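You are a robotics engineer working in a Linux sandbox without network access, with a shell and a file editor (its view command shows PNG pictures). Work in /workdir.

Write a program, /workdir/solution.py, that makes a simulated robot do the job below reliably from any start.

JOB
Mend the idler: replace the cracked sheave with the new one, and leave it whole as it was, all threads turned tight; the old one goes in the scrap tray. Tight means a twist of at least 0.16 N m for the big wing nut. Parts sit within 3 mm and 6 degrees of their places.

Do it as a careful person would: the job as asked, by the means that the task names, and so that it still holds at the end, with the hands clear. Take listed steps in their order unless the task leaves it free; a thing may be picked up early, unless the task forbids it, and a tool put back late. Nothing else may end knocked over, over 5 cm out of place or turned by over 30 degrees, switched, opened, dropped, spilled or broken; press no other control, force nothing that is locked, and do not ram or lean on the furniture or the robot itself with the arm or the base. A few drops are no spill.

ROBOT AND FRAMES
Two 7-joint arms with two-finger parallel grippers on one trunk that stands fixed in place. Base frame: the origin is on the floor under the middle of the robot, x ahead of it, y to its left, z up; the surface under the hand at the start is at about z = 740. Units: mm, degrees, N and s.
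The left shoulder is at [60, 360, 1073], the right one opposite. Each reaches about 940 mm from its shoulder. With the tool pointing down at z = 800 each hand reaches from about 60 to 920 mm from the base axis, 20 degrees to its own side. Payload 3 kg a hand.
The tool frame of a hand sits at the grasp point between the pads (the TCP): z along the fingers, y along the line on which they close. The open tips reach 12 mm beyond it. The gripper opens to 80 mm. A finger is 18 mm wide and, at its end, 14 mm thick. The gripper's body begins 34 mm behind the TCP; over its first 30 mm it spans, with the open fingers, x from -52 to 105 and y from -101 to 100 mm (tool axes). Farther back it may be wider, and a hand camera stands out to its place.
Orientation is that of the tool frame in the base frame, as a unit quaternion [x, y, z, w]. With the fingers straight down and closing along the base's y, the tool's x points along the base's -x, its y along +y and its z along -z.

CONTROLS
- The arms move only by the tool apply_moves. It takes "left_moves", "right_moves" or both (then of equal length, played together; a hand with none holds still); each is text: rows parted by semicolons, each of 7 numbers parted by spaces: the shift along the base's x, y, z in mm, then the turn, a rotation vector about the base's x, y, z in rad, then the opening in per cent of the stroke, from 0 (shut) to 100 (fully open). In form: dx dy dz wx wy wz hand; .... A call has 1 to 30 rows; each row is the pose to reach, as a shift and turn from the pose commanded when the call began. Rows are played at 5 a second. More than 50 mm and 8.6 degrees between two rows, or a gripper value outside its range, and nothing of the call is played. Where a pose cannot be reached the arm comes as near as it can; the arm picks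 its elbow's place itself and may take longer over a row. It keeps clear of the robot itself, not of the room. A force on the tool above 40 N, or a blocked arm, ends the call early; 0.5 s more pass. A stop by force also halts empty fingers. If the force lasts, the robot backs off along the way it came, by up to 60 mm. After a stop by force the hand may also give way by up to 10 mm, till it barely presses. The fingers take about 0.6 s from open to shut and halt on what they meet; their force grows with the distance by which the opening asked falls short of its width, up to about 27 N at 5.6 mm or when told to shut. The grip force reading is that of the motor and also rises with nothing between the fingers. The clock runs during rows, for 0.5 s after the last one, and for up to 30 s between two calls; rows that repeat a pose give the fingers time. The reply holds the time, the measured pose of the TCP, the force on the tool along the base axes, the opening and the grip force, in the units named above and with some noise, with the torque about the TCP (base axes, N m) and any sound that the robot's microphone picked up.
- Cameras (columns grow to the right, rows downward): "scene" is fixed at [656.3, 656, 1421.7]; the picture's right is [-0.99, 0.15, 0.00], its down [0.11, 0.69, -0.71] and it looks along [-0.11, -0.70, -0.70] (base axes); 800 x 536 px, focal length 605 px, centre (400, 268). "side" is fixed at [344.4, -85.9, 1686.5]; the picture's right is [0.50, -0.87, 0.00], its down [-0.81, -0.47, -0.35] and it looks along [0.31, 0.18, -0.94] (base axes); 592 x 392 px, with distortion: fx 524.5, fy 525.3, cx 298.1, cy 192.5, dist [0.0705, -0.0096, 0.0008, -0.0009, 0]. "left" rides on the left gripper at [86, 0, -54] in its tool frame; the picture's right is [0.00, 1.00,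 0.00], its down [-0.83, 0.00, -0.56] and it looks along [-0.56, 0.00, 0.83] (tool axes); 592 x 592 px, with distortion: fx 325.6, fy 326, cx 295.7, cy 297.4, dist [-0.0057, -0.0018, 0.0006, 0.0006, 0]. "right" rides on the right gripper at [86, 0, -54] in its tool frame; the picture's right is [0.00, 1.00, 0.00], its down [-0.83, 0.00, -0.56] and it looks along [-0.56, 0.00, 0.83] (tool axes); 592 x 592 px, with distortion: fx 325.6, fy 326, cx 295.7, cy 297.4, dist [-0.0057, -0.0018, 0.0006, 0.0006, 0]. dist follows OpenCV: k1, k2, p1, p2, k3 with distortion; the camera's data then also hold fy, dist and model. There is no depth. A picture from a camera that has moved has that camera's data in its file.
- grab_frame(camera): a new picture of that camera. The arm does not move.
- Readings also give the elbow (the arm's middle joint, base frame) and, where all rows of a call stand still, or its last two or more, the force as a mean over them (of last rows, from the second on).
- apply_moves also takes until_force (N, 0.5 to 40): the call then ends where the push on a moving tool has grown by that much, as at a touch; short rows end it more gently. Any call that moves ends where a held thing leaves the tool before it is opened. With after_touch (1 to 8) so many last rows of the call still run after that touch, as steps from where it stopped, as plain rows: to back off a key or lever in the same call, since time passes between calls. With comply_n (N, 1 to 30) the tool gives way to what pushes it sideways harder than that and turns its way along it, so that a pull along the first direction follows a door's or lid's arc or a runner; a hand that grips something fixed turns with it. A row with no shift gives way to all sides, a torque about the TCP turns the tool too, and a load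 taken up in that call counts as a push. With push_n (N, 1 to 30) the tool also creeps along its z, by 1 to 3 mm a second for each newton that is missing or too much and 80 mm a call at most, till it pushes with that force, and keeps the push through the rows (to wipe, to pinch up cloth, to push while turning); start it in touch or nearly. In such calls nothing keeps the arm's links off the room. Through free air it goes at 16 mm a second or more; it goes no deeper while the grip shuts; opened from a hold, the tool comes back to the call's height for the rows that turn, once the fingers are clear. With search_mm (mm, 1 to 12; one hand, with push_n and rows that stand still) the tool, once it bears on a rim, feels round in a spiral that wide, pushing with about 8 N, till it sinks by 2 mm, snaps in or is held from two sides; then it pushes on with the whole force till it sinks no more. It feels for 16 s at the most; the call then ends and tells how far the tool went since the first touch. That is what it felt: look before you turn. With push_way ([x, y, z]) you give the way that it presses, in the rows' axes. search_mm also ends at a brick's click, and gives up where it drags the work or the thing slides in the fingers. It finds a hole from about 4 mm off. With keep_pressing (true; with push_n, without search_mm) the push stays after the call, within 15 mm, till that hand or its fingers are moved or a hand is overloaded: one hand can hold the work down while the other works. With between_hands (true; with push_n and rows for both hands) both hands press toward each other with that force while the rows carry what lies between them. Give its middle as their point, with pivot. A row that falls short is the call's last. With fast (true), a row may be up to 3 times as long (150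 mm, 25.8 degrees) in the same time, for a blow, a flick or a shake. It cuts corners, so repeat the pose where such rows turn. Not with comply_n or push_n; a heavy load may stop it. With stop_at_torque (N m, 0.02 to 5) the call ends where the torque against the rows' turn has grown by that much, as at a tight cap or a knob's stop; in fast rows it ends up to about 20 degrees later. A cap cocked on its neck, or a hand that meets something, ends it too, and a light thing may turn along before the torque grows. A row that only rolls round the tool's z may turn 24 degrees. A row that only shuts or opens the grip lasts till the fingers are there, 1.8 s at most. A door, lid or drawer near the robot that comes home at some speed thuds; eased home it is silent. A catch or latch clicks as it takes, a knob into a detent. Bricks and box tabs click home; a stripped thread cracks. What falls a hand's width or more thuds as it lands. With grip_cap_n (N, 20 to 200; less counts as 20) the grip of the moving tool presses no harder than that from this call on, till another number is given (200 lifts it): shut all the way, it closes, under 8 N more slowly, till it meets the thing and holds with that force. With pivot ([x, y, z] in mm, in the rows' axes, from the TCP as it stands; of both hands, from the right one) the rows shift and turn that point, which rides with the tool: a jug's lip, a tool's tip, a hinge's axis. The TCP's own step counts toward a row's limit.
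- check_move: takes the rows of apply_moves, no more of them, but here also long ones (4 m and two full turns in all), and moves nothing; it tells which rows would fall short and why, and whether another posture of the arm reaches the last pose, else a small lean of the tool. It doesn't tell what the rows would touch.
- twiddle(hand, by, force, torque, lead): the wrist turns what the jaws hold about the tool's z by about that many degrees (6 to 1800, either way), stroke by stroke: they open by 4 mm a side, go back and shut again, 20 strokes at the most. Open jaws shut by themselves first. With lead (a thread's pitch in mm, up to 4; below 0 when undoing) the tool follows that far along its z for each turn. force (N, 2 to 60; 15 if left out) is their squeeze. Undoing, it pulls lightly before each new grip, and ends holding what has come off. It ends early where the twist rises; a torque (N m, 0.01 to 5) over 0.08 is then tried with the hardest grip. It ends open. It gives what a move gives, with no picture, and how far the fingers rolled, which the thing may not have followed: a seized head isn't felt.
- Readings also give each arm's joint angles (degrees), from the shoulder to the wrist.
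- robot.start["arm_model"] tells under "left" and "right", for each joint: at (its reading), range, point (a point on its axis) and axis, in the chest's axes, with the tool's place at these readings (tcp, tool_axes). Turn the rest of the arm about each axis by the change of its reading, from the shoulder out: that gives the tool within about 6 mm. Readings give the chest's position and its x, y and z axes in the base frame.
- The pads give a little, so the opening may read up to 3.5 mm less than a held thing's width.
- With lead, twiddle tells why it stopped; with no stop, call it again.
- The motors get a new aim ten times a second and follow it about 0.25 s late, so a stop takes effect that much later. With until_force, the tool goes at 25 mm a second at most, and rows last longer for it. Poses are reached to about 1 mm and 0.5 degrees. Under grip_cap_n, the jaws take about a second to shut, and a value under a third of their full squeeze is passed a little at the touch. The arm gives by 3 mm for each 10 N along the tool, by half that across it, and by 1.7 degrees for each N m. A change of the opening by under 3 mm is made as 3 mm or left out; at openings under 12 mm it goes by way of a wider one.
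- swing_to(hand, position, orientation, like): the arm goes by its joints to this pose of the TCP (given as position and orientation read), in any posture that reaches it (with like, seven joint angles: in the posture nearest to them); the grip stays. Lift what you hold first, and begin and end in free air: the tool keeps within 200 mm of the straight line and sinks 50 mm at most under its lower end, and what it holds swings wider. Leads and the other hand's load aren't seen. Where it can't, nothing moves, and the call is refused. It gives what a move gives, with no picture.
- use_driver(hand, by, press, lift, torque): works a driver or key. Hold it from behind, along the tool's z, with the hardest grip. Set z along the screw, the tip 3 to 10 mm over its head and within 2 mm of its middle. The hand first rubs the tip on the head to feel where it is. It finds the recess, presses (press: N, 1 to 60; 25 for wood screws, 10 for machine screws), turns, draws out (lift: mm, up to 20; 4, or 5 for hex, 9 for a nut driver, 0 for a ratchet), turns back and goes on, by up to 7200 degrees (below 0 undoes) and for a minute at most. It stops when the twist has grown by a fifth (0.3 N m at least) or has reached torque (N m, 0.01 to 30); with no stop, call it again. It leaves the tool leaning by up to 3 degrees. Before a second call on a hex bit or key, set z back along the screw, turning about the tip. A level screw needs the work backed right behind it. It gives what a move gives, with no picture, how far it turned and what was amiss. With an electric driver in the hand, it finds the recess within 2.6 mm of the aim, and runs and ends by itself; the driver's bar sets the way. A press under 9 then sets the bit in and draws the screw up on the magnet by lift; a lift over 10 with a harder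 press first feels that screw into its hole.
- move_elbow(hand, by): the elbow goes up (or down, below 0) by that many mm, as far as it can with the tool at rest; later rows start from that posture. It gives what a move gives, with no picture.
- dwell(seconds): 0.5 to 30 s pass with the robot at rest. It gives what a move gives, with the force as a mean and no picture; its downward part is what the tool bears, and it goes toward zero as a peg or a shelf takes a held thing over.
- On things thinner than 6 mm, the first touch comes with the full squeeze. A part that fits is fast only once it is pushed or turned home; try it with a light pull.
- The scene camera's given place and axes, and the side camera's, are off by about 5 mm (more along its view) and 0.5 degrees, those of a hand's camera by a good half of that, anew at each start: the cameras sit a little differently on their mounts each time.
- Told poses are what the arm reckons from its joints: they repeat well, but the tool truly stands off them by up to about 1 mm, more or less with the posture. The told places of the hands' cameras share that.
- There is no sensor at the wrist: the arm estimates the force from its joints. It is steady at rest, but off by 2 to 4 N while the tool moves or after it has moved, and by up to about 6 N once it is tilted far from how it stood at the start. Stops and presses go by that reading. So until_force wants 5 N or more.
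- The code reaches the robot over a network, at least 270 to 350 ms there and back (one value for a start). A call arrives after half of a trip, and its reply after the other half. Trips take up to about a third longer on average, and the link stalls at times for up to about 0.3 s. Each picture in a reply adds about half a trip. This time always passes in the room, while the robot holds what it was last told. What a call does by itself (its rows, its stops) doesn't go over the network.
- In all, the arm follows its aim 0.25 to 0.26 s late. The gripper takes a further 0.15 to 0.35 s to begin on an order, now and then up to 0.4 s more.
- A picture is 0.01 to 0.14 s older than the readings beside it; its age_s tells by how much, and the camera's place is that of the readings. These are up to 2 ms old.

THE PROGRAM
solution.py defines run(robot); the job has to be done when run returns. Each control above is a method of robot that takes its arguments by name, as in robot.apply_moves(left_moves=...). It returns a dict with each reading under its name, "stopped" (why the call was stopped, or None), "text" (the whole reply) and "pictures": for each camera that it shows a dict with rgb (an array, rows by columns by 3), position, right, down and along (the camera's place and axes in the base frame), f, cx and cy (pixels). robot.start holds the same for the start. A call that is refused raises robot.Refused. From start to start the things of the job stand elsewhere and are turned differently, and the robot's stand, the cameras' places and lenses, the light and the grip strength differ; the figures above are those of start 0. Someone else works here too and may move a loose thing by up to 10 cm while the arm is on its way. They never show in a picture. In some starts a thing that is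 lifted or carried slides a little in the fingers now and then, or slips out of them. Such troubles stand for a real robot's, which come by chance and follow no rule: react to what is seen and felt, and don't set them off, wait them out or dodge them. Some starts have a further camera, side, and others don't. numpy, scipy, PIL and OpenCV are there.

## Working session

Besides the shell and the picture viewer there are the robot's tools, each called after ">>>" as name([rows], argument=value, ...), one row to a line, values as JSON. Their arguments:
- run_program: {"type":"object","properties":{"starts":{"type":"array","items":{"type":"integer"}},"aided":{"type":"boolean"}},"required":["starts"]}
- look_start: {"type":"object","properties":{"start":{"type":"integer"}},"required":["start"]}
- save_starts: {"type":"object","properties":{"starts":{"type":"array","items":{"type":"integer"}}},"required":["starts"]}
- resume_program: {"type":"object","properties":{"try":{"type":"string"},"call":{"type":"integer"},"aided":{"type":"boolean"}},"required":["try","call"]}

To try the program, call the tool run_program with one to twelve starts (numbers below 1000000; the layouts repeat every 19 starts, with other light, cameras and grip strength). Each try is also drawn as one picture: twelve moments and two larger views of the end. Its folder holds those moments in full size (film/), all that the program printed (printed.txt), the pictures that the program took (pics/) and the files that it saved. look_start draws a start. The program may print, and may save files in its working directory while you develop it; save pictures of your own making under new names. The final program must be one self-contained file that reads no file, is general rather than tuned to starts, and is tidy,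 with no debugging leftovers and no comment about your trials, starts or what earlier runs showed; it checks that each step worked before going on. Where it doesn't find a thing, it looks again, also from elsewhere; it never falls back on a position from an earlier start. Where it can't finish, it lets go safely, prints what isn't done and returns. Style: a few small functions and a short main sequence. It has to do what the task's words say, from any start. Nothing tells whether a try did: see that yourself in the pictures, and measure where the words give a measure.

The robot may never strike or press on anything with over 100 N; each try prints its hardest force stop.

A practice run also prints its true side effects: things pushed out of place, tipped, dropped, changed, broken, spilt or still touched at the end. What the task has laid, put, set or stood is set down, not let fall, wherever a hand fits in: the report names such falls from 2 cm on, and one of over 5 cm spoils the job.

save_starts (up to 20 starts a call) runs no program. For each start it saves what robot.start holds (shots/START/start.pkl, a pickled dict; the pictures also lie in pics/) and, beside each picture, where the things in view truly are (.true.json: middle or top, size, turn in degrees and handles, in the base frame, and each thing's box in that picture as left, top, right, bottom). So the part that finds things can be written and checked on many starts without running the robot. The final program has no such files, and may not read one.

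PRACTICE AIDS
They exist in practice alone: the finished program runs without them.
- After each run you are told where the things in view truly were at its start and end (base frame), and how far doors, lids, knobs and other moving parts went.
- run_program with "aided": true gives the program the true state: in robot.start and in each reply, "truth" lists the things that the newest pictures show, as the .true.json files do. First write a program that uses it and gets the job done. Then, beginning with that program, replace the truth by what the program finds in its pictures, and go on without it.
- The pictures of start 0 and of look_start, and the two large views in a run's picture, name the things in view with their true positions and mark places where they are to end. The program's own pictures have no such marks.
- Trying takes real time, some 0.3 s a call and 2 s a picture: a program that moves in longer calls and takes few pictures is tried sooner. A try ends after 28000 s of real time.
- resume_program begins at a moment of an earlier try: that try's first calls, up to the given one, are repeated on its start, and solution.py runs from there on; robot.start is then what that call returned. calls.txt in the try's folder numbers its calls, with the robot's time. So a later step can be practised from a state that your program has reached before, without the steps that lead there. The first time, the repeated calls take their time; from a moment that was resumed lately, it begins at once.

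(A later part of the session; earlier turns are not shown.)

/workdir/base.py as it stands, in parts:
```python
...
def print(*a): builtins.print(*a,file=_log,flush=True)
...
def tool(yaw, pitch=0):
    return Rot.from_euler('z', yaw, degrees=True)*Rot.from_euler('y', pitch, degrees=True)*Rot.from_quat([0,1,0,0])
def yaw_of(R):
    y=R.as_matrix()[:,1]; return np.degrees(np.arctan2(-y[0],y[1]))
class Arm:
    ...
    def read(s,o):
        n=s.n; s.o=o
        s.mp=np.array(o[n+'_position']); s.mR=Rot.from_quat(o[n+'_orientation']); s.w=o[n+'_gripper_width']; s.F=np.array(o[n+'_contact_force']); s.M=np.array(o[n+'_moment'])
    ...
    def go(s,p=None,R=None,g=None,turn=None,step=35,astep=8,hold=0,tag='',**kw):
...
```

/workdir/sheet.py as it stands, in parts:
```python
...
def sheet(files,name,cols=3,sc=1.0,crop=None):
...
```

View /workdir/v/a.png

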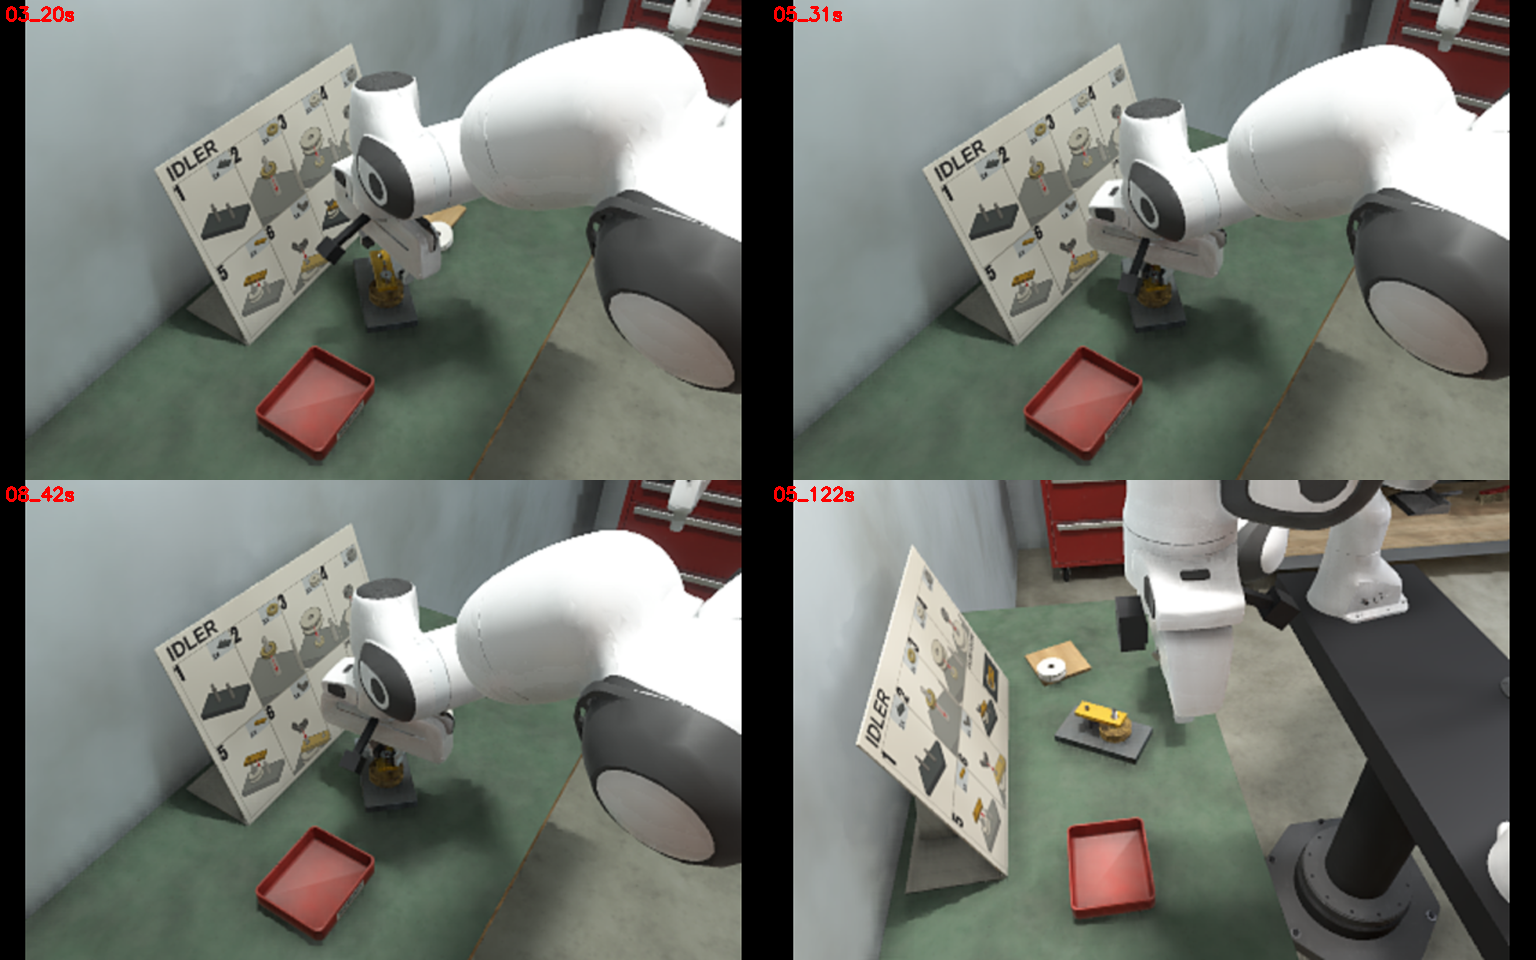

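```bash
cd /workdir; mkdir -p dev; cat > dev/load.py <<'E'
import json,cv2,numpy as np,glob,pickle
def pic(path):
    d=json.load(open(path[:-4]+'.json')); d['rgb']=cv2.imread(path)[:,:,::-1].copy(); return d
def truth(n):
    T={}
    for f in glob.glob(f'/workdir/shots/{n%19}/pics/*.true.json'):
        for t in json.load(open(f))['things']:
            if 'centre' in t: T[t['name']]=t
    return T
E
cat > dev/col.py <<'E'
import sys; sys.path.insert(0,'/workdir/dev'); sys.path.insert(0,'/workdir')
from load import *
def proj(p,P):
    R=np.array([p['right'],p['down'],p['along']]); q=(np.asarray(P,float)-p['position'])@R.T
    return np.stack([p['cx']+p['f']*q[...,0]/q[...,2],p['cy']+p['fy']*q[...,1]/q[...,2]],-1)
for n in range(19):
    T=truth(n); out=[]
    for side in ('left','right'):
        p=pic(f'/workdir/shots/{n}/pics/000_{side}.png')
        im=cv2.GaussianBlur(p['rgb'].astype(np.float32),(0,0),1); L=np.log(im+6)
        ch=np.dstack([L[...,0]-L[...,1],L[...,2]-L[...,1],L[...,1]])
        g=np.stack(np.meshgrid(np.arange(500,780,4.),np.arange(-250,400,4.),[740.]),-1).reshape(-1,3)
        def at(P):
            uv=np.atleast_2d(proj(p,P)); ok=(uv>2).all(1)&(uv[:,0]<589)&(uv[:,1]<395)
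            if ok.sum()==0: return None
            u=uv[ok].round().astype(int); return ch[u[:,1],u[:,0]]
        tb=at(g); m=np.median(tb,0)
        def ring(name,r,dz):
            a=np.linspace(0,6.28,30); v=at(np.array(T[name]['centre'])+np.c_[r*np.cos(a),r*np.sin(a),0*a+dz])
            return '      -       ' if v is None else '%5.2f%5.2f%5.2f'%tuple(np.median(v,0)-m)
        y=np.radians(T['idler foot']['yaw']); u=np.array([np.cos(y),np.sin(y),0]); w=np.array([-u[1],u[0],0])
        F=np.array([*T['idler foot']['centre'][:2],758]); 
        v=at([F+a*u+b*w for a in(-68,60,68) for b in(-32,32)])
        print(n,side[0],'tab %5.2f%5.2f%5.2f'%tuple(m),'sd %.3f %.3f'%tuple(1.48*np.median(abs(tb-m),0)[:2]),'|new',ring('sheave',16,9),'|old',ring('cracked sheave',22,9),'|grd',ring('yellow cable guard',8,4),'|tray',ring('scrap tray',25,-11),'|brd',ring('sheave board',25,2),'|foot','-' if v is None else '%5.2f%5.2f%5.2f'%tuple(np.median(v,0)-m))
E
python3 dev/col.py
```

```text
0 l tab -0.12-0.17 4.91 sd 0.034 0.019 |new       -        |old  0.32-0.30-0.03 |grd  0.31-0.72 0.32 |tray  0.68 0.08-0.10 |brd       -        |foot  0.11 0.15 0.12
0 r tab -0.14-0.15 5.05 sd 0.036 0.021 |new  0.14 0.15 0.51 |old  0.30-0.30-0.23 |grd  0.23-0.66 0.42 |tray       -        |brd  0.29-0.14 0.27 |foot  0.10 0.15 0.03
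1 l tab -0.14-0.19 4.65 sd 0.031 0.018 |new  0.15 0.14 0.76 |old  0.33-0.32 0.13 |grd  0.23-0.22-0.06 |tray  0.84 0.04-0.27 |brd  0.30-0.15 0.38 |foot  0.11 0.15 0.11
1 r tab -0.15-0.18 4.75 sd 0.026 0.017 |new  0.15 0.13 0.75 |old  0.33-0.31-0.01 |grd  0.35-0.86 0.47 |tray       -        |brd  0.30-0.16 0.37 |foot  0.10 0.12 0.10
2 l tab -0.17-0.13 4.91 sd 0.026 0.017 |new  0.17 0.15 0.63 |old  0.33-0.30-0.00 |grd  0.32-0.76 0.32 |tray  0.82 0.04-0.29 |brd  0.30-0.15 0.37 |foot  0.12 0.14 0.10
2 r tab -0.18-0.16 4.96 sd 0.026 0.015 |new  0.18 0.16 0.60 |old  0.32-0.38 0.13 |grd  0.32-0.77 0.44 |tray       -        |brd  0.30-0.16 0.39 |foot  0.11 0.14 0.10
3 l tab -0.11-0.19 4.93 sd 0.030 0.017 |new       -        |old  0.31-0.30 0.02 |grd  0.25-0.60 0.37 |tray  0.64 0.08-0.03 |brd       -        |foot  0.13 0.09 0.24
3 r tab -0.08-0.20 5.04 sd 0.035 0.018 |new  0.08 0.20 0.53 |old  0.31-0.64-0.12 |grd  0.17-0.61 0.43 |tray  0.86 0.03-0.36 |brd  0.28-0.16 0.30 |foot  0.09 0.14 0.06
4 l tab -0.09-0.16 5.08 sd 0.028 0.016 |new       -        |old  0.30-0.27-0.06 |grd       -        |tray  0.60 0.07-0.03 |brd       -        |foot  0.09 0.12 0.10
4 r tab -0.11-0.13 5.09 sd 0.026 0.017 |new  0.11 0.13 0.47 |old  0.30-0.54 0.09 |grd  0.15-0.55 0.43 |tray       -        |brd  0.26-0.15 0.31 |foot  0.10 0.14 0.06
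5 l tab -0.12-0.13 4.62 sd 0.037 0.021 |new       -        |old  0.33-0.33-0.05 |grd  0.31-0.80 0.47 |tray  0.69 0.08-0.05 |brd       -        |foot  0.11 0.13 0.14
5 r tab -0.14-0.13 4.93 sd 0.035 0.019 |new  0.14 0.12 0.63 |old  0.31-0.44 0.10 |grd  0.30-0.81 0.45 |tray       -        |brd  0.28-0.14 0.33 |foot  0.10 0.14 0.08
6 l tab -0.09-0.20 4.85 sd 0.043 0.023 |new       -        |old  0.31-0.33 0.05 |grd  0.32-0.84 0.42 |tray  0.79 0.05-0.26 |brd  0.30-0.19 0.23 |foot  0.10 0.14 0.08
6 r tab -0.08-0.21 4.82 sd 0.043 0.026 |new  0.12 0.14 0.64 |old  0.29-0.29 0.14 |grd  0.31-0.78 0.41 |tray       -        |brd  0.30-0.19 0.20 |foot  0.09 0.15 0.15
7 l tab -0.11-0.14 4.80 sd 0.027 0.015 |new       -        |old  0.33-0.32-0.57 |grd       -        |tray  0.59 0.09-0.01 |brd       -        |foot  0.11 0.14 0.09
7 r tab -0.16-0.10 5.08 sd 0.030 0.019 |new  0.14 0.10 0.48 |old  0.24-0.33 0.16 |grd  0.23-0.57 0.38 |tray       -        |brd  0.26-0.15 0.30 |foot  0.10 0.13 0.12
8 l tab -0.13-0.18 4.80 sd 0.033 0.016 |new       -        |old  0.31-0.31 0.09 |grd  0.27-0.67 0.09 |tray  0.74 0.06-0.14 |brd       -        |foot  0.10 0.14 0.17
8 r tab -0.10-0.21 4.94 sd 0.029 0.017 |new  0.14 0.18 0.58 |old  0.29-0.50 0.12 |grd  0.32-0.81 0.34 |tray       -        |brd  0.29-0.14 0.31 |foot  0.11 0.15 0.09
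9 l tab -0.08-0.23 4.72 sd 0.030 0.017 |new  0.12 0.18 0.68 |old  0.31-0.27 0.06 |grd  0.29-0.61 0.46 |tray  0.80 0.05-0.28 |brd  0.30-0.15 0.36 |foot  0.10 0.15 0.10
9 r tab -0.12-0.20 4.92 sd 0.026 0.016 |new  0.12 0.20 0.64 |old  0.33-0.51 0.03 |grd  0.30-0.70 0.44 |tray       -        |brd  0.29-0.15 0.40 |foot  0.11 0.16 0.12
10 l tab -0.13-0.15 5.04 sd 0.027 0.017 |new       -        |old  0.31-0.61 0.11 |grd  0.20-0.65 0.45 |tray  0.76 0.04-0.22 |brd       -        |foot  0.10 0.14 0.08
10 r tab -0.16-0.09 4.99 sd 0.024 0.014 |new  0.14 0.13 0.53 |old  0.31-0.37 0.14 |grd  0.26-0.64 0.44 |tray       -        |brd  0.29-0.17 0.04 |foot  0.10 0.14 0.09
11 l tab -0.04-0.20 5.17 sd 0.025 0.016 |new       -        |old       -        |grd       -        |tray  0.47 0.07-0.04 |brd       -        |foot  0.09 0.15 0.12
11 r tab -0.06-0.19 5.05 sd 0.026 0.016 |new  0.06 0.19 0.52 |old  0.26-0.31 0.11 |grd  0.16-0.50 0.42 |tray       -        |brd  0.24-0.15 0.33 |foot  0.10 0.15 0.11
12 l tab -0.11-0.26 4.95 sd 0.029 0.017 |new  0.09 0.20 0.61 |old  0.32-0.58-0.00 |grd  0.27-0.70 0.37 |tray  0.81 0.05-0.32 |brd  0.28-0.15 0.33 |foot  0.10 0.14 0.05
12 r tab -0.12-0.19 4.87 sd 0.028 0.017 |new  0.08 0.20 0.66 |old  0.28-0.52 0.03 |grd  0.30-0.78 0.39 |tray       -        |brd  0.28-0.15 0.34 |foot  0.09 0.15 0.09
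13 l tab -0.13-0.15 4.80 sd 0.037 0.021 |new       -        |old  0.32-0.33-0.04 |grd  0.31-0.79 0.42 |tray  0.78 0.05-0.21 |brd       -        |foot  0.10 0.13 0.06
13 r tab -0.11-0.15 4.94 sd 0.030 0.019 |new  0.11 0.15 0.62 |old  0.32-0.81 0.15 |grd  0.30-0.86 0.43 |tray       -        |brd  0.28-0.15 0.37 |foot  0.10 0.15 0.07
14 l tab -0.07-0.21 4.87 sd 0.037 0.019 |new       -        |old  0.31-0.30-0.01 |grd  0.26-0.68 0.46 |tray  0.73 0.07-0.22 |brd  0.28-0.16 0.39 |foot  0.10 0.15 0.13
14 r tab -0.05-0.23 4.90 sd 0.033 0.018 |new  0.08 0.19 0.60 |old  0.30-0.64 0.14 |grd  0.25-0.70 0.42 |tray       -        |brd  0.27-0.16 0.33 |foot  0.09 0.15 0.04
15 l tab -0.10-0.22 4.81 sd 0.038 0.022 |new  0.14 0.17 0.67 |old  0.32-0.39-0.02 |grd  0.33-0.82 0.41 |tray  0.81 0.05-0.29 |brd  0.29-0.14 0.36 |foot  0.10 0.15 0.09
15 r tab -0.14-0.18 4.84 sd 0.028 0.019 |new  0.15 0.17 0.65 |old  0.33-0.43 0.09 |grd  0.33-0.80 0.44 |tray       -        |brd  0.30-0.15 0.33 |foot  0.11 0.16 0.12
16 l tab -0.14-0.13 5.08 sd 0.025 0.015 |new       -        |old  0.31-0.29 0.04 |grd       -        |tray  0.64 0.08-0.03 |brd       -        |foot  0.11 0.15 0.13
16 r tab -0.14-0.17 5.10 sd 0.031 0.016 |new  0.14 0.17 0.46 |old  0.30-0.46 0.07 |grd  0.16-0.58 0.44 |tray  0.86 0.02-0.39 |brd  0.25-0.15 0.35 |foot  0.11 0.15 0.10
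17 l tab -0.14-0.17 4.96 sd 0.033 0.015 |new       -        |old  0.31-0.27 0.13 |grd  0.19-0.60 0.55 |tray  0.71 0.07-0.18 |brd       -        |foot  0.10 0.15 0.19
17 r tab -0.07-0.20 4.89 sd 0.033 0.016 |new  0.12 0.16 0.60 |old  0.27-0.27 0.18 |grd  0.26-0.61 0.47 |tray       -        |brd  0.29-0.16 0.24 |foot  0.11 0.15 0.16
18 l tab -0.17-0.10 4.92 sd 0.032 0.018 |new       -        |old  0.32-0.31 0.15 |grd  0.29-0.69 0.48 |tray  0.63 0.08 0.08 |brd       -        |foot  0.19-0.29 0.21
18 r tab -0.15-0.11 4.93 sd 0.030 0.017 |new  0.15 0.11 0.57 |old  0.13 0.09-0.86 |grd  0.11 0.12-0.93 |tray  0.87 0.02-0.34 |brd  0.29-0.16 0.30 |foot  0.07 0.10 0.04
```

```bash
cd /workdir; python3 - <<'E'
import pickle,numpy as np
from scipy.spatial.transform import Rotation as Rot
np.set_printoptions(precision=4,suppress=True)
for n in (0,1,5,11):
    s=pickle.load(open(f'shots/{n}/start.pkl','rb'))
    if n==0: print({k:(v if k not in('pictures','text','arm_model') else '...') for k,v in s.items()}); print(s['arm_model']['left'])
    for side in('left','right'):
        p=s['pictures'][side]; R=Rot.from_quat(s[side+'_orientation']).as_matrix()
        print(n,side,s[side+'_position'],s[side+'_orientation'],R.T@(np.array(p['position'])-s[side+'_position']),R.T@p['right'],R.T@p['along'],p['f'],p['fy'],p['cx'],p['cy'],p['dist'],p['rgb'].shape,s['chest position'])
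E
```

```text
{'stopped': None, 'text': '...', 'time_s': 0.0, 'left_position': [571.1, 254.6, 1086.8], 'left_orientation': [0.0, 1.0, 0.0, 0.0], 'left_contact_force': [0.1, 0.0, 0.0], 'left_moment': [0.01, 0.02, 0.02], 'left_gripper_width': 79.9, 'left_finger_force': 0.1, 'left_joint angles': [7.2, -5.1, 4.3, 122.1, 0.4, 63.0, 11.4], 'left_elbow': [113.0, 347.2, 1395.1], 'right_position': [543.6, -273.4, 1002.3], 'right_orientation': [0.0, 1.0, 0.0, 0.0], 'right_contact_force': [0.0, 0.1, 0.0], 'right_moment': [0.0, 0.0, 0.01], 'right_gripper_width': 79.9, 'right_finger_force': 0.0, 'right_joint angles': [5.8, -4.6, 4.3, 134.9, 0.4, 49.7, 9.8], 'right_elbow': [115.9, -348.1, 1395.1], 'chest position': [-0.1, 0.1, 1072.9], 'chest axes': [[1.0, 0.0, 0.0], [0.0, 1.0, 0.0], [0.0, 0.0, 1.0]], 'pictures': '...', 'arm_model': '...'}
{'at': [7.21, -5.08, 4.32, 122.1, 0.42, 62.99, 11.36], 'range': [[-164.0, 164.0], [-99.0, 99.0], [-164.0, 164.0], [6.0, 174.0], [-164.0, 164.0], [-33.0, 179.0], [-209.0, 119.0]], 'point': [[60.0, 360.0, 0.0], [60.0, 360.0, 0.0], [32.2, 363.5, 314.8], [112.7, 347.1, 322.0], [484.8, 271.9, 221.0], [484.8, 271.9, 221.0], [571.0, 254.7, 113.9]], 'axis': [[0.0, 0.0, -1.0], [0.1256, 0.9921, 0.0], [0.0879, -0.0111, -0.9961], [0.1997, 0.9798, 0.0067], [-0.8734, 0.1749, 0.4545], [0.1964, 0.9805, 0.0001], [0.0005, -0.0002, 1.0]], 'slides': [False, False, False, False, False, False, False], 'tcp': [571.0, 254.7, 13.9], 'tool_axes': [[-1.0, -0.0007, 0.0005], [-0.0007, 1.0, 0.0002], [-0.0005, 0.0002, -1.0]]}
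0 left [571.1, 254.6, 1086.8] [0.0, 1.0, 0.0, 0.0] [ 86.6  -0.2 -53.9] [0.0006 1.     0.0001] [-0.5621  0.0002  0.8271] 325.6 326.0 295.7 297.4 [-0.0057 -0.0018  0.0006  0.0006  0.    ] (592, 592, 3) [-0.1, 0.1, 1072.9]
0 right [543.6, -273.4, 1002.3] [0.0, 1.0, 0.0, 0.0] [ 86.7   0.  -54.2] [-0.0002  1.      0.0001] [-0.5625 -0.0002  0.8268] 325.6 326.0 295.7 297.4 [-0.0057 -0.0018  0.0006  0.0006  0.    ] (592, 592, 3) [-0.1, 0.1, 1072.9]
1 left [507.0, 245.8, 1013.7] [0.0, 1.0, 0.0, 0.0] [ 86.   -0.4 -53.6] [ 0.      1.     -0.0001] [-0.5628  0.0001  0.8266] 325.6 326.0 295.7 297.4 [-0.0057 -0.0018  0.0006  0.0006  0.    ] (592, 592, 3) [0.1, -0.0, 1072.9]
1 right [606.9, -130.6, 1036.7] [0.0, 1.0, 0.0, 0.0] [ 86.4  -0.5 -54.3] [ 0.      1.     -0.0006] [-0.5634  0.0005  0.8262] 325.6 326.0 295.7 297.4 [-0.0057 -0.0018  0.0006  0.0006  0.    ] (592, 592, 3) [0.1, -0.0, 1072.9]
5 left [571.2, 263.2, 1039.7] [0.0, 1.0, 0.0, 0.0] [ 85.7   0.4 -53.4] [ 0.0009  1.     -0.0008] [-0.5614  0.0011  0.8275] 325.6 326.0 295.7 297.4 [-0.0057 -0.0018  0.0006  0.0006  0.    ] (592, 592, 3) [0.0, 0.0, 1073.0]
5 right [565.0, -279.0, 1032.8] [0.0, 1.0, 0.0, 0.0] [ 85.7  -0.4 -54.5] [ 0.001  1.    -0.001] [-0.5618  0.0014  0.8273] 325.6 326.0 295.7 297.4 [-0.0057 -0.0018  0.0006  0.0006  0.    ] (592, 592, 3) [0.0, 0.0, 1073.0]
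11 left [602.2, 285.7, 997.0] [0.0, 1.0, 0.0, 0.0] [ 85.8   0.6 -53.5] [0.0004 1.     0.0003] [-0.5615 -0.0001  0.8275] 325.6 326.0 295.7 297.4 [-0.0057 -0.0018  0.0006  0.0006  0.    ] (592, 592, 3) [0.3, 0.1, 1072.8]
11 right [507.1, -262.1, 1058.4] [0.0, 1.0, 0.0, 0.0] [ 86.   -0.2 -54.3] [ 0.0001  1.     -0.0001] [-0.5614  0.      0.8275] 325.6 326.0 295.7 297.4 [-0.0057 -0.0018  0.0006  0.0006  0.    ] (592, 592, 3) [0.3, 0.1, 1072.8]
```

```bash
cd /workdir; python3 - <<'E'
import json,re,glob,numpy as np
from scipy.spatial.transform import Rotation as Rot
np.set_printoptions(precision=2,suppress=True)
for run in ('010_start2','010_start7','010_start12'):
    L=[l for l in open(f'runs/{run}/log.txt') if ' t ' in l and 'yaw' in l]
    P=[np.array([float(x) for x in re.search(r'\[(.*?)\]',l).group(1).split()]) for l in L]
    for f in sorted(glob.glob(f'runs/{run}/pics/*.json')):
        if '000' in f: continue
        d=json.load(open(f)); C=np.array([d['right'],d['down'],d['along']]).T
        a=np.radians(34.2); M=np.array([[0,1,0],[-np.cos(a),0,-np.sin(a)],[-np.sin(a),0,np.cos(a)]]).T
        R=C@M.T; t=np.array(d['position'])-R@[86,0,-54]
        k=np.argmin([np.linalg.norm(p-t) for p in P]); 
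        print(run,f[-14:],t,R.T@(t-P[k]),'tilt',np.degrees(R[:2,2]))
E
```

```text
010_start2 /003_left.json [ 560.16  229.47 1039.38] [ 0.24 -0.33  0.72] tilt [ 0.05 -0.04]
010_start2 004_right.json [ 559.43 -230.3  1040.26] [ 0.27 -0.5  -0.46] tilt [0.04 0.  ]
010_start2 /008_left.json [718.92 149.75 899.45] [-0.02 -0.15  0.65] tilt [ 0.03 -0.02]
010_start2 /011_left.json [719.55 149.15 849.47] [ 0.83 -0.78  0.13] tilt [-0.01 -0.3 ]
010_start2 /013_left.json [718.99 149.63 844.73] [-0.16  0.09  0.37] tilt [ 0.16 -0.02]
010_start2 /016_left.json [719.39 149.44 849.49] [-0.62  0.54  0.11] tilt [-0.2  -0.06]
010_start2 /022_left.json [719.8  150.15 814.12] [-0.03  0.31  0.38] tilt [-0.01  0.19]
010_start2 /027_left.json [719.72 150.18 814.2 ] [0.03 0.23 0.3 ] tilt [0.06 0.21]
010_start2 /032_left.json [719.74 150.19 814.29] [0.06 0.25 0.21] tilt [0.  0.2]
010_start2 /037_left.json [719.9  150.17 814.1 ] [0.05 0.41 0.4 ] tilt [-0.26 -0.15]
010_start2 /042_left.json [719.72 149.99 814.14] [0.   0.22 0.36] tilt [-0.23 -0.15]
010_start2 /047_left.json [719.89 149.94 814.28] [-0.01  0.4   0.22] tilt [-0.19 -0.1 ]
010_start7 /003_left.json [ 559.87  229.91 1040.05] [-0.07  0.01  0.35] tilt [-0.03  0.03]
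010_start7 004_right.json [ 559.02 -229.99 1040.46] [ 0.58 -0.39 -0.36] tilt [-0.09  0.04]
010_start7 008_right.json [585.73 -13.35 899.69] [ 0.97 -0.56 -0.59] tilt [-0.07 -0.07]
010_start7 011_right.json [585.76 -13.36 850.09] [-0.19 -0.22  0.01] tilt [ 0.19 -0.13]
010_start7 013_right.json [585.58 -13.29 845.18] [ 0.48  0.18 -0.38] tilt [-0.02 -0.2 ]
010_start7 016_right.json [585.54 -13.66 849.99] [0.4  0.53 0.11] tilt [ 0.16 -0.16]
010_start7 022_right.json [586.28 -13.49 815.12] [ 0.16 -0.11 -0.12] tilt [-0.   -0.07]
010_start7 027_right.json [586.06 -13.64 815.  ] [-0.01  0.07 -0.2 ] tilt [ 0.1  -0.09]
010_start7 031_right.json [585.66 -14.04 815.15] [ 0.34 -0.02 -0.45] tilt [-0.01 -0.13]
010_start7 036_right.json [585.5  -13.87 814.93] [ 0.36  0.18 -0.23] tilt [ 0.  -0.3]
010_start7 041_right.json [585.78 -14.04 815.18] [ 0.23 -0.14 -0.48] tilt [ 0.01 -0.28]
010_start7 046_right.json [585.8  -13.81 815.12] [ 0.09  0.04 -0.42] tilt [ 0.14 -0.23]
010_start12 /003_left.json [ 559.28  229.78 1039.82] [0.52 0.08 0.58] tilt [ 0.08 -0.01]
010_start12 004_right.json [ 560.19 -229.3  1039.67] [-0.29  0.6  -0.87] tilt [-0.02 -0.04]
010_start12 /008_left.json [756.17 107.67 899.3 ] [0.33 0.57 0.8 ] tilt [0.07 0.01]
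010_start12 /011_left.json [756.67 108.3  849.96] [-0.17  0.42  0.04] tilt [ 0.03 -0.25]
010_start12 /013_left.json [756.6  108.14 844.86] [ 0.57 -0.16 -0.16] tilt [0.1  0.18]
010_start12 /016_left.json [756.36 108.13 849.55] [-0.1  -0.65  0.45] tilt [0.02 0.1 ]
010_start12 /022_left.json [756.89 107.7  814.29] [ 0.33 -0.03  0.41] tilt [-0.06 -0.07]
010_start12 /027_left.json [757.08 107.8  814.39] [0.12 0.02 0.31] tilt [-0.06 -0.03]
010_start12 /032_left.json [756.46 107.71 814.32] [0.62 0.16 0.48] tilt [ 0.09 -0.17]
010_start12 /037_left.json [756.91 107.49 814.38] [ 0.19 -0.11  0.42] tilt [ 0.13 -0.27]
010_start12 /041_left.json [757.08 108.27 814.36] [-0.07  0.08  0.54] tilt [-0.04 -0.23]
010_start12 /046_left.json [756.74 107.18 814.24] [0.49 0.12 0.56] tilt [-0.05 -0.49]
```

```bash
cd /workdir; cat > solution.py <<'E'
exec(open('/workdir/base.py').read())
a_=np.radians(34.2); M=np.array([[0,1,0],[-np.cos(a_),0,-np.sin(a_)],[-np.sin(a_),0,np.cos(a_)]]).T
def cam(a):
    d=a.r.grab_frame(camera=a.n)['pictures'][a.n]; C=np.array([d['right'],d['down'],d['along']]).T; R=C@M.T
    return np.array(d['position'])-R@[86,0,-54]
def run(robot):
    a=Arm(robot,'right'); print('start',cam(a)-a.mp)
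    for p,y in [([560,-100,900],0),([560,-100,860],0),([560,-100,860],100),([560,-100,840],100),([561,-100,840],100),([561,-99.5,840],100),([561,-99.5,840],-60),([700,-200,900],-60),([700,-200,870],-60)]:
        a.go(p,tool(y)); m0=a.mp-p; c0=cam(a)-p
        a.read(robot.dwell(seconds=0.5)); m1=a.mp-p
        a.read(robot.dwell(seconds=1.5)); m2=a.mp-p; c2=cam(a)-p
        print('##',p,y,'read',m0,m1,m2,'cam',c0,c2,'cam-read',c2-m2,'quat',a.o['right_orientation'],'yaw %.2f'%yaw_of(a.mR))
E
```

```text
(no output)
```

>>> run_program(starts=[0,5], aided=true)

```text
start 0: the program ran to its end; ended at 60 s after 46 calls; force stops 0; side effects: none; picture: runs/011_start0/film.png
truly, at the start (base frame, mm): idler foot middle [635.0, -3.0, 778.0], turned -30.0 degrees; sheave middle [719.0, -180.0, 759.0], turned 37.0 degrees; idler spacer middle [616.0, 8.0, 787.0], turned -30.0 degrees; yellow cable guard middle [637.0, -5.0, 796.0], turned -30.0 degrees; big wing nut middle [616.0, 8.0, 811.0], turned -30.0 degrees; cracked sheave middle [616.0, 8.0, 773.0], turned -30.0 degrees; scrap tray top [650.0, 255.0, 744.0], turned -90.0 degrees; sheave board middle [708.0, -218.0, 748.0], turned -69.0 degrees; scrap tray middle [650.0, 255.0, 755.0], turned -90.0 degrees; idler leaflet middle [865.0, 36.0, 885.0], turned -88.0 degrees
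truly, at the end (base frame, mm): idler foot middle [635.0, -3.0, 778.0], turned -30.0 degrees; sheave middle [719.0, -180.0, 759.0], turned 37.0 degrees; yellow cable guard middle [637.0, -5.0, 796.0], turned -30.0 degrees; big wing nut middle [616.0, 8.0, 811.0], turned -30.0 degrees; cracked sheave middle [616.0, 8.0, 773.0], turned -30.0 degrees; scrap tray top [650.0, 255.0, 744.0], turned -90.0 degrees; sheave board middle [708.0, -218.0, 748.0], turned -69.0 degrees; idler leaflet middle [865.0, 36.0, 885.0], turned -88.0 degrees; scrap tray middle [650.0, 255.0, 755.0], turned -90.0 degrees

start 5: the program ran to its end; ended at 62 s after 46 calls; force stops 0; side effects: none; picture: runs/011_start5/film.png
truly, at the start (base frame, mm): idler foot middle [714.0, -15.0, 778.0], turned -116.0 degrees; sheave middle [679.0, -205.0, 759.0], turned 81.0 degrees; idler spacer middle [723.0, 5.0, 787.0], turned -116.0 degrees; yellow cable guard middle [712.0, -18.0, 796.0], turned -116.0 degrees; big wing nut middle [723.0, 5.0, 811.0], turned -116.0 degrees; cracked sheave middle [723.0, 5.0, 773.0], turned -116.0 degrees; scrap tray top [650.0, 255.0, 744.0], turned -90.0 degrees; scrap tray middle [650.0, 255.0, 755.0], turned -90.0 degrees; sheave board middle [709.0, -189.0, 748.0], turned -69.0 degrees; idler leaflet middle [874.0, 29.0, 885.0], turned -91.0 degrees
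truly, at the end (base frame, mm): idler foot middle [714.0, -15.0, 778.0], turned -116.0 degrees; sheave middle [679.0, -205.0, 759.0], turned 81.0 degrees; idler spacer middle [723.0, 5.0, 787.0], turned -116.0 degrees; yellow cable guard middle [712.0, -18.0, 796.0], turned -116.0 degrees; big wing nut middle [723.0, 5.0, 811.0], turned -116.0 degrees; cracked sheave middle [723.0, 5.0, 773.0], turned -116.0 degrees; scrap tray top [650.0, 255.0, 744.0], turned -90.0 degrees; sheave board middle [709.0, -189.0, 748.0], turned -69.0 degrees; idler leaflet middle [874.0, 29.0, 885.0], turned -91.0 degrees; scrap tray middle [650.0, 255.0, 755.0], turned -90.0 degrees
```

```bash
cd /workdir; grep -h -e '##' -e start runs/011_start0/log.txt runs/011_start5/log.txt
```

```text
start [-0.67 -0.02  0.24]
## [560, -100, 900] 0 read [ 0.2 -0.4  0.1] [-0.6 -0.4  0. ] [-0.6 -0.4  0. ] cam [-1.05 -0.11  0.27] [-1.16 -0.18  0.36] cam-read [-0.56  0.22  0.36] quat [0.0, 1.0, 0.0, 0.0] yaw -0.00
## [560, -100, 860] 0 read [-0.1  0.  -0.1] [ 0.  -0.1  0.1] [ 0.  -0.1  0.1] cam [-0.66  0.21  0.26] [-0.56  0.09  0.36] cam-read [-0.56  0.19  0.26] quat [0.0, 1.0, 0.0, 0.0] yaw -0.00
## [560, -100, 860] 100 read [ 0.2 -0.8 -0.3] [ 0.3 -0.6 -0.2] [ 0.3 -0.6 -0.2] cam [ 0.01 -0.4  -0.01] [ 0.09 -0.38 -0.01] cam-read [-0.21  0.22  0.19] quat [0.765, -0.644, 0.0, 0.002] yaw 99.82
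## [560, -100, 840] 100 read [-0.3  0.1  0.4] [-0.3 -0.3  0.3] [-0.3 -0.3  0.3] cam [-0.52 -0.08  0.4 ] [-0.52 -0.19  0.39] cam-read [-0.22  0.11  0.09] quat [0.765, -0.644, 0.0, 0.002] yaw 99.82
## [561, -100, 840] 100 read [-0.3 -0.6  0.1] [-0.3 -0.6  0.2] [-0.3 -0.6  0.2] cam [-0.51 -0.39  0.37] [-0.5  -0.39  0.47] cam-read [-0.2   0.21  0.27] quat [0.765, -0.644, 0.0, 0.002] yaw 99.82
## [561, -99.5, 840] 100 read [-0.1 -0.1  0.1] [-0.1 -0.1  0.1] [-0.1 -0.1  0.1] cam [-0.31  0.01  0.28] [-0.31  0.01  0.28] cam-read [-0.21  0.11  0.18] quat [0.765, -0.644, 0.0, 0.002] yaw 99.82
## [561, -99.5, 840] -60 read [-0.4  0.1  0.2] [-0.2 -0.7  0.3] [-0.2 -0.7  0.3] cam [-0.52 -0.04  0.63] [-0.45 -0.21  0.75] cam-read [-0.25  0.49  0.45] quat [0.501, 0.866, -0.001, 0.001] yaw -60.10
## [700, -200, 900] -60 read [ 0.2 -0.3 -0.1] [-0.2 -0.3 -0.1] [-0.2 -0.3 -0.1] cam [-0.35  0.21  0.  ] [-0.31  0.21  0.14] cam-read [-0.11  0.51  0.24] quat [0.501, 0.866, 0.0, 0.0] yaw -60.10
## [700, -200, 870] -60 read [ 0.2 -0.1  0.1] [ 0.1 -0.3  0.1] [ 0.2 -0.3  0.2] cam [-0.14 -0.2   0.62] [-0.14 -0.1   0.63] cam-read [-0.34  0.2   0.43] quat [0.501, 0.866, 0.0, 0.0] yaw -60.10
start [ 0.28 -0.26  0.45]
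## [560, -100, 900] 0 read [0.5 0.2 0.4] [ 0.3 -0.1  0.5] [ 0.3 -0.1  0.5] cam [ 0.58 -0.28  0.07] [ 0.48 -0.48  0.15] cam-read [ 0.18 -0.38 -0.35] quat [0.0, 1.0, 0.001, 0.0] yaw -0.00
## [560, -100, 860] 0 read [-0.7  0.2  0.5] [ 0.2 -0.2  0.2] [ 0.2 -0.2  0.2] cam [ 0.25 -0.36  0.02] [ 0.25 -0.38  0.23] cam-read [ 0.05 -0.18  0.03] quat [0.0, 1.0, 0.001, 0.0] yaw -0.00
## [560, -100, 860] 100 read [0.2 0.  0.7] [0.2 0.1 0.5] [0.2 0.1 0.5] cam [ 0.4  -0.59  0.77] [ 0.35 -0.58  0.77] cam-read [ 0.15 -0.68  0.27] quat [0.765, -0.644, -0.001, 0.0] yaw 99.82
## [560, -100, 840] 100 read [0.  0.3 0.4] [0.1 0.  0.5] [0.1 0.  0.5] cam [ 0.25 -0.58  0.68] [ 0.27 -0.68  0.78] cam-read [ 0.17 -0.68  0.28] quat [0.766, -0.643, -0.001, 0.0] yaw 99.98
## [561, -100, 840] 100 read [-0.1 -0.1  0.3] [ 0.  -0.1  0.4] [-0.1 -0.1  0.4] cam [ 0.33 -1.09  0.77] [ 0.33 -1.09  0.87] cam-read [ 0.43 -0.99  0.47] quat [0.766, -0.643, -0.001, 0.0] yaw 99.98
## [561, -99.5, 840] 100 read [0.4 0.1 0.4] [0.4 0.1 0.4] [0.4 0.1 0.4] cam [ 0.55 -0.48  0.88] [ 0.56 -0.48  0.98] cam-read [ 0.16 -0.58  0.58] quat [0.766, -0.643, -0.001, 0.0] yaw 99.98
## [561, -99.5, 840] -60 read [ 0.6 -0.4  0.5] [ 0.6 -0.1  0.8] [ 0.6 -0.1  0.8] cam [ 0.57 -0.33  0.89] [ 0.66 -0.28  0.99] cam-read [ 0.06 -0.18  0.19] quat [0.5, 0.866, 0.001, -0.002] yaw -60.00
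## [700, -200, 900] -60 read [ 0.2 -0.4  0.7] [-0.2 -0.2  0.6] [-0.2 -0.2  0.6] cam [ 0.02 -0.58  1.07] [-0.06 -0.49  1.09] cam-read [ 0.14 -0.29  0.49] quat [0.5, 0.866, 0.0, -0.001] yaw -60.00
## [700, -200, 870] -60 read [0.2 0.5 1.3] [-0.3  0.5  0.4] [-0.3  0.5  0.4] cam [0.19 0.08 0.62] [0.18 0.09 0.7 ] cam-read [ 0.48 -0.41  0.3 ] quat [0.5, 0.866, 0.0, 0.001] yaw -60.00
```

```bash
cd /workdir; cat > dev/vis.py <<'E'
import cv2
import numpy as np
from scipy.ndimage import map_coordinates
from scipy.spatial.transform import Rotation
inv = np.linalg.inv
TABLE = 740.0

def frame(place=(0, 0, 0), yaw=0.0, pitch=0.0, roll=0.0):
    pose = np.eye(4)
    pose[:3, :3] = Rotation.from_euler('ZYX', [yaw, pitch, roll], degrees=True).as_matrix()
    pose[:3, 3] = place
    return pose

def nudge(change):
    pose = np.eye(4)
    pose[:3, :3] = Rotation.from_rotvec(change[3:], degrees=True).as_matrix()
    pose[:3, 3] = change[:3]
    return pose

def apply(pose, points):
    return np.asarray(points) @ pose[:3, :3].T + pose[:3, 3]

def yaw_of(pose):
    return np.degrees(np.arctan2(-pose[0, 1], pose[1, 1]))

def circle(radius, x=0.0):
    a = np.linspace(0, 2 * np.pi, int(16 + 3 * radius), endpoint=False)
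    return np.c_[x + radius * np.cos(a), radius * np.sin(a)]

def polygon(corners, step):
    corners = np.array(corners, float)
    sides = zip(corners, np.roll(corners, -1, 0))
    return np.vstack([np.linspace(a, b, int(np.linalg.norm(b - a) / step) + 1, endpoint=False) for a, b in sides])

def box(x0, x1, half, step):
    return polygon([(x0, -half), (x1, -half), (x1, half), (x0, half)], step)

def rim(outline, z, up=1, wall=True):
    """Edge elements (point, tangent, face normal, wall normal) round a level face."""
    after = np.roll(outline, -1, 0)
    along = (after - outline) / np.linalg.norm(after - outline, axis=1)[:, None]
    zero = np.zeros(len(outline))
    face = np.c_[zero, zero, zero + up]
    return np.stack([np.c_[(outline + after) / 2, zero + z], np.c_[along, zero], face,
                     np.c_[along[:, 1], -along[:, 0], zero] if wall else face], 1)

def prism(outline, height, holes=()):
    rims = [rim(outline, height), rim(outline, 0, -1)]
    return np.vstack(rims + [rim(h, z, up, False) for h in holes for z, up in ((height, 1), (0, -1))])

def moved(edges, pose):
    out = edges @ pose[:3, :3].T
    out[:, 0] += pose[:3, 3]
    return out

class View:
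    def __init__(self, picture, fix=np.eye(4), opening=80):
        self.told = np.eye(4)
        self.told[:3] = np.array([picture[k] for k in ('right', 'down', 'along', 'position')]).T
        self.pose = self.told @ fix
        self.opening = opening
        self.lens = np.array([[picture['f'], picture['fy']], [picture['cx'], picture['cy']]])
        self.dist = picture['dist']
        self.rgb = picture['rgb']
        log = np.log(cv2.GaussianBlur(picture['rgb'].astype(np.float32), (0, 0), 0.8) + 6)
        red, blue = log[..., 0] - log[..., 1], log[..., 2] - log[..., 1]
        table = (red + blue < -0.17) & (red < 0.05) & (blue > -0.4)
        self.tint = np.dstack([red - np.median(red[table]), blue - np.median(blue[table]), log[..., 1] - np.median(log[..., 1][table])])
        root = np.sqrt(cv2.GaussianBlur(picture['rgb'].astype(np.float32), (0, 0), 0.7) + 6)
        grey = root.mean(2, keepdims=True)
        self.tone = (grey + 2.5 * (root - grey)) / 5

    def pixels(self, points):
        """Picture places of points in the camera's frame."""
        xy = points[..., :2] / np.maximum(points[..., 2:], 1)
        x, y = xy[..., :1], xy[..., 1:]
        r2 = x * x + y * y
        k1, k2, p1, p2 = self.dist[:4]
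        bent = xy * (1 + k1 * r2 + k2 * r2 * r2 + 2 * (p1 * y + p2 * x)) + r2 * np.array([p2, p1])
        return bent * self.lens[0] + self.lens[1]

    def open_at(self, uv):
        u, v = uv[..., 0], uv[..., 1]
        between = abs(u - self.lens[1, 0]) < 1.6 * self.opening + 8
        return (u > 2) & (u < 589) & (v > 2) & ((v < 392) | between & (v < 550))

    def outline(self, edges):
        """Of edges in the camera's frame: which are seen, where, and their normals in the picture."""
        uv = self.pixels(edges[:, 0])
        along = self.pixels(edges[:, 0] + 0.1 * edges[:, 1]) - uv
        normal = along[:, ::-1] * [1, -1] / (np.linalg.norm(along, axis=1)[:, None] + 1e-9)
        facing = (edges[:, 2:] * edges[:, :1]).sum(2).min(1) < 0
        seen = facing & self.open_at(uv)
        return seen, uv[seen], normal[seen]

    def contrast(self, uv, normal, steps):
        at = uv[:, None] + steps[:, None] * normal[:, None]
        ahead, behind = (sample(self.tone, at + side * normal[:, None]) for side in (0.75, -0.75))
        return np.linalg.norm(ahead - behind, axis=2)

def sample(image, uv):
    return cv2.remap(image, uv.astype(np.float32), None, cv2.INTER_CUBIC, borderMode=cv2.BORDER_REPLICATE)

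def trace(view, edges, reach):
    """Find the picture's edges beside the model's: seen mask, places, normals, weights."""
    seen, uv, normal = view.outline(edges)
    if not seen.any():
        return seen, uv, normal, np.zeros(0)
    steps = np.arange(-reach - 1, reach + 1.01, 0.5)
    strength = cv2.blur(view.contrast(uv, normal, steps), (1, 3))
    left, mid, right = strength[:, :-2], strength[:, 1:-1], strength[:, 2:]
    peaks = np.where((mid >= left) & (mid > right), mid, 0)
    best = np.argmax(np.sqrt(peaks) * np.exp(-0.5 * (steps[1:-1] / reach) ** 2), 1)
    pick = np.arange(len(uv)), best
    fine = (right - left)[pick] / np.maximum((2 * mid - left - right)[pick], 1e-6) / 4
    offset = steps[1:-1][best] + np.clip(fine, -0.25, 0.25)
    weight = peaks[pick] ** 2 / (peaks[pick] ** 2 + 0.15 ** 2)
    return seen, uv + offset[:, None] * normal, normal, weight

def fit(views, parts, lens_play=np.zeros(6), reaches=(6, 4, 2.5, 1.5, 1.5), debug=None):
    """parts: (edges, pose, play)"""
    play = np.concatenate([lens_play] + [p for _, _, p in parts]); free = np.flatnonzero(play)
    x = np.zeros(len(play))
    def placed(x):
        fix = nudge(x[:6])
        return [(view, moved(edges, inv(view.pose @ fix) @ pose @ nudge(x[6 * k + 6:6 * k + 12])))
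                for k, (edges, pose, _) in enumerate(parts) for view in views]
    def misfit(x):
        return np.concatenate([((view.pixels(edges[seen, 0]) - uv) * normal).sum(1)
                               for (view, edges), (seen, uv, normal, _) in zip(placed(x), found)])
    for reach in reaches:
        found = [trace(view, edges, reach) for view, edges in placed(x)]
        strength = np.concatenate([f[3] for f in found])
        error = misfit(x)
        slope = np.array([misfit(x + 0.01 * np.eye(len(x))[k]) - error for k in free]).T / 0.01
        step = np.zeros(len(free))
        for _ in range(6):
            weight = strength / (1 + ((error + slope @ step) / (reach / 3)) ** 2) / reach ** 2
            step = -np.linalg.solve(slope.T * weight @ slope + np.diag(play[free] ** -2.0), slope.T * weight @ error + x[free] / play[free] ** 2)
        x[free] += step
    error = misfit(x)
    if debug is not None: debug.update(placed=placed(x), found=found, error=error)
    quality = np.mean(strength * np.exp(-0.5 * (error / 0.7) ** 2))
    return [pose @ nudge(x[6 * k + 6:6 * k + 12]) for k, (_, pose, _) in enumerate(parts)], x[:6], quality
E
cat > dev/draw.py <<'E'
import cv2,numpy as np
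def draw(dbg,sc=3,size=None):
    ims={}
    for (view,edges),(seen,uv,normal,w) in zip(dbg['placed'],dbg['found']):
        if id(view) not in ims: ims[id(view)]=[cv2.resize(view.rgb[:,:,::-1],None,fx=sc,fy=sc,interpolation=cv2.INTER_CUBIC),[]]
        im,allp=ims[id(view)]
        P=view.pixels(edges[seen,0]); allp.append(P)
        for p,q,k in zip(P,uv,w):
            a=tuple((((p+.5)*sc-.5)*16).astype(int)); b=tuple((((p+3*(q-p)+.5)*sc-.5)*16).astype(int))
            cv2.line(im,a,b,(255,0,255) if k>.4 else (255,255,0),1,cv2.LINE_AA,4); cv2.circle(im,a,16,(0,0,255),-1,cv2.LINE_AA,4)
    out=[]
    for im,allp in ims.values():
        P=np.vstack(allp)
        if len(P)==0: continue
        lo=np.maximum(P.min(0)-12,0)*sc; hi=(P.max(0)+12)*sc
        out.append(im[int(lo[1]):int(hi[1]),int(lo[0]):int(hi[0])])
    return out
E
cat > dev/t1.py <<'E'
import sys; sys.path[:0]=['/workdir/dev','/workdir']
from load import *; from vis import *; from draw import draw; from sheet import sheet
import time
np.set_printoptions(precision=2,suppress=True,linewidth=200)
FOOT=prism(box(-53,97,40,3),18); GUARD=prism(box(-16.5,65.5,15,2),8); SHEAVE=prism(circle(27),18)
HUB=np.vstack([rim(circle(9),71),rim(circle(2.6),76,1,False)])
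for run in ['010_start2','010_start7','010_start12','010_start16','009_start4','009_start10','009_start14']:
    n=int(run.split('start')[1]); T=truth(n)
    fs=sorted(f for f in glob.glob(f'runs/{run}/pics/*.png') if '000' not in f)[2:6]
    V=[View(pic(f)) for f in fs]
    P=frame([*T['big wing nut']['centre'][:2],740],T['idler foot']['yaw'])
    t=time.time(); dbg={}
    pl=np.array([5,5,0,0,0,3.])
    (F,),fix,q=fit(V,[(np.vstack([FOOT,moved(GUARD,frame([0,0,52])),moved(SHEAVE,frame([0,0,24]))]),P,pl)],np.array([3,3,3,.4,.4,.4]),reaches=(10,7,4,3,2))
    for v in V: v.pose=v.pose@nudge(fix)
    R,fix2,q=fit(V,[(FOOT,F,pl),(GUARD,F@frame([0,0,52]),np.array([1,1,1,1,1,1.])),(SHEAVE,F@frame([0,0,24]),np.array([1,1,1,0,0,0.])),(HUB,F,np.array([1,1,1,0,0,0.]))],np.array([3,3,3,.4,.4,.4]),reaches=(2.5,2,1.5,1.5),debug=dbg)
    print(run,'fix',fix+fix2,'q %.2f'%q,'foot',(R[0]-P)[:3,3],'%.2f'%(yaw_of(R[0])-yaw_of(P)),'rel',*[(inv(R[0])@r)[:3,3] for r in R[1:]],'gtilt',np.degrees((inv(R[0])@R[1])[:2,2]),'%.1fs'%(time.time()-t))
    if n==2: sheet(draw(dbg),'v/a.png',2)
E
python3 dev/t1.py
```

```text
010_start2 fix [ 3.4  -1.04 -6.63  0.13 -0.08 -0.18] q 0.49 foot [ 0.6  -0.15  0.  ] 0.47 rel [ 0.65  0.05 52.32] [ 0.08  0.12 23.78] [ 0.1  -0.    0.46] gtilt [-0.79 -0.27] 0.4s
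010_start7 fix [ 0.36  2.78 -4.52  0.1   0.18  0.13] q 0.51 foot [-0.1  -1.71  0.  ] 0.24 rel [ 0.29 -0.17 52.52] [-0.5  -0.18 24.05] [-0.37 -0.17  0.62] gtilt [-0.47 -0.59] 0.4s
010_start12 fix [ 2.17  1.63 -8.5   0.29 -0.04 -0.11] q 0.54 foot [-0.47 -0.34  0.  ] -0.09 rel [ 0.47 -0.05 52.6 ] [-0.34 -0.06 23.85] [-0.14  0.01  0.61] gtilt [-0.65 -0.04] 0.5s
010_start16 fix [ 0.7  -0.71 -0.88  0.47  0.06  0.  ] q 0.50 foot [-0.31 -0.04  0.  ] 0.41 rel [ 1.05 -0.18 52.51] [ 0.45 -0.13 24.41] [ 0.54 -0.11  0.62] gtilt [-0.42 -0.59] 0.3s
009_start4 fix [ 2.55 -0.64  3.58  0.23  0.09 -0.  ] q 0.51 foot [0.74 0.92 0.  ] 0.14 rel [ 0.45 -0.24 52.66] [-0.45 -0.14 24.28] [-0.23 -0.28  0.8 ] gtilt [-0.47 -0.58] 0.4s
009_start10 fix [ 1.16 -1.41 -5.54  0.36 -0.1  -0.13] q 0.56 foot [-0.2  -1.19  0.  ] 0.50 rel [ 0.27 -0.01 52.86] [-0.42  0.   24.32] [-0.29  0.    1.  ] gtilt [-0.55 -0.36] 0.2s
009_start14 fix [-0.34  1.64 -2.81 -0.18  0.01  0.05] q 0.55 foot [ 0.89 -1.03  0.  ] 0.11 rel [ 0.27 -0.06 52.61] [-0.04 -0.05 24.16] [-0.19 -0.08  0.78] gtilt [-0.55 -0.4 ] 0.2s
```

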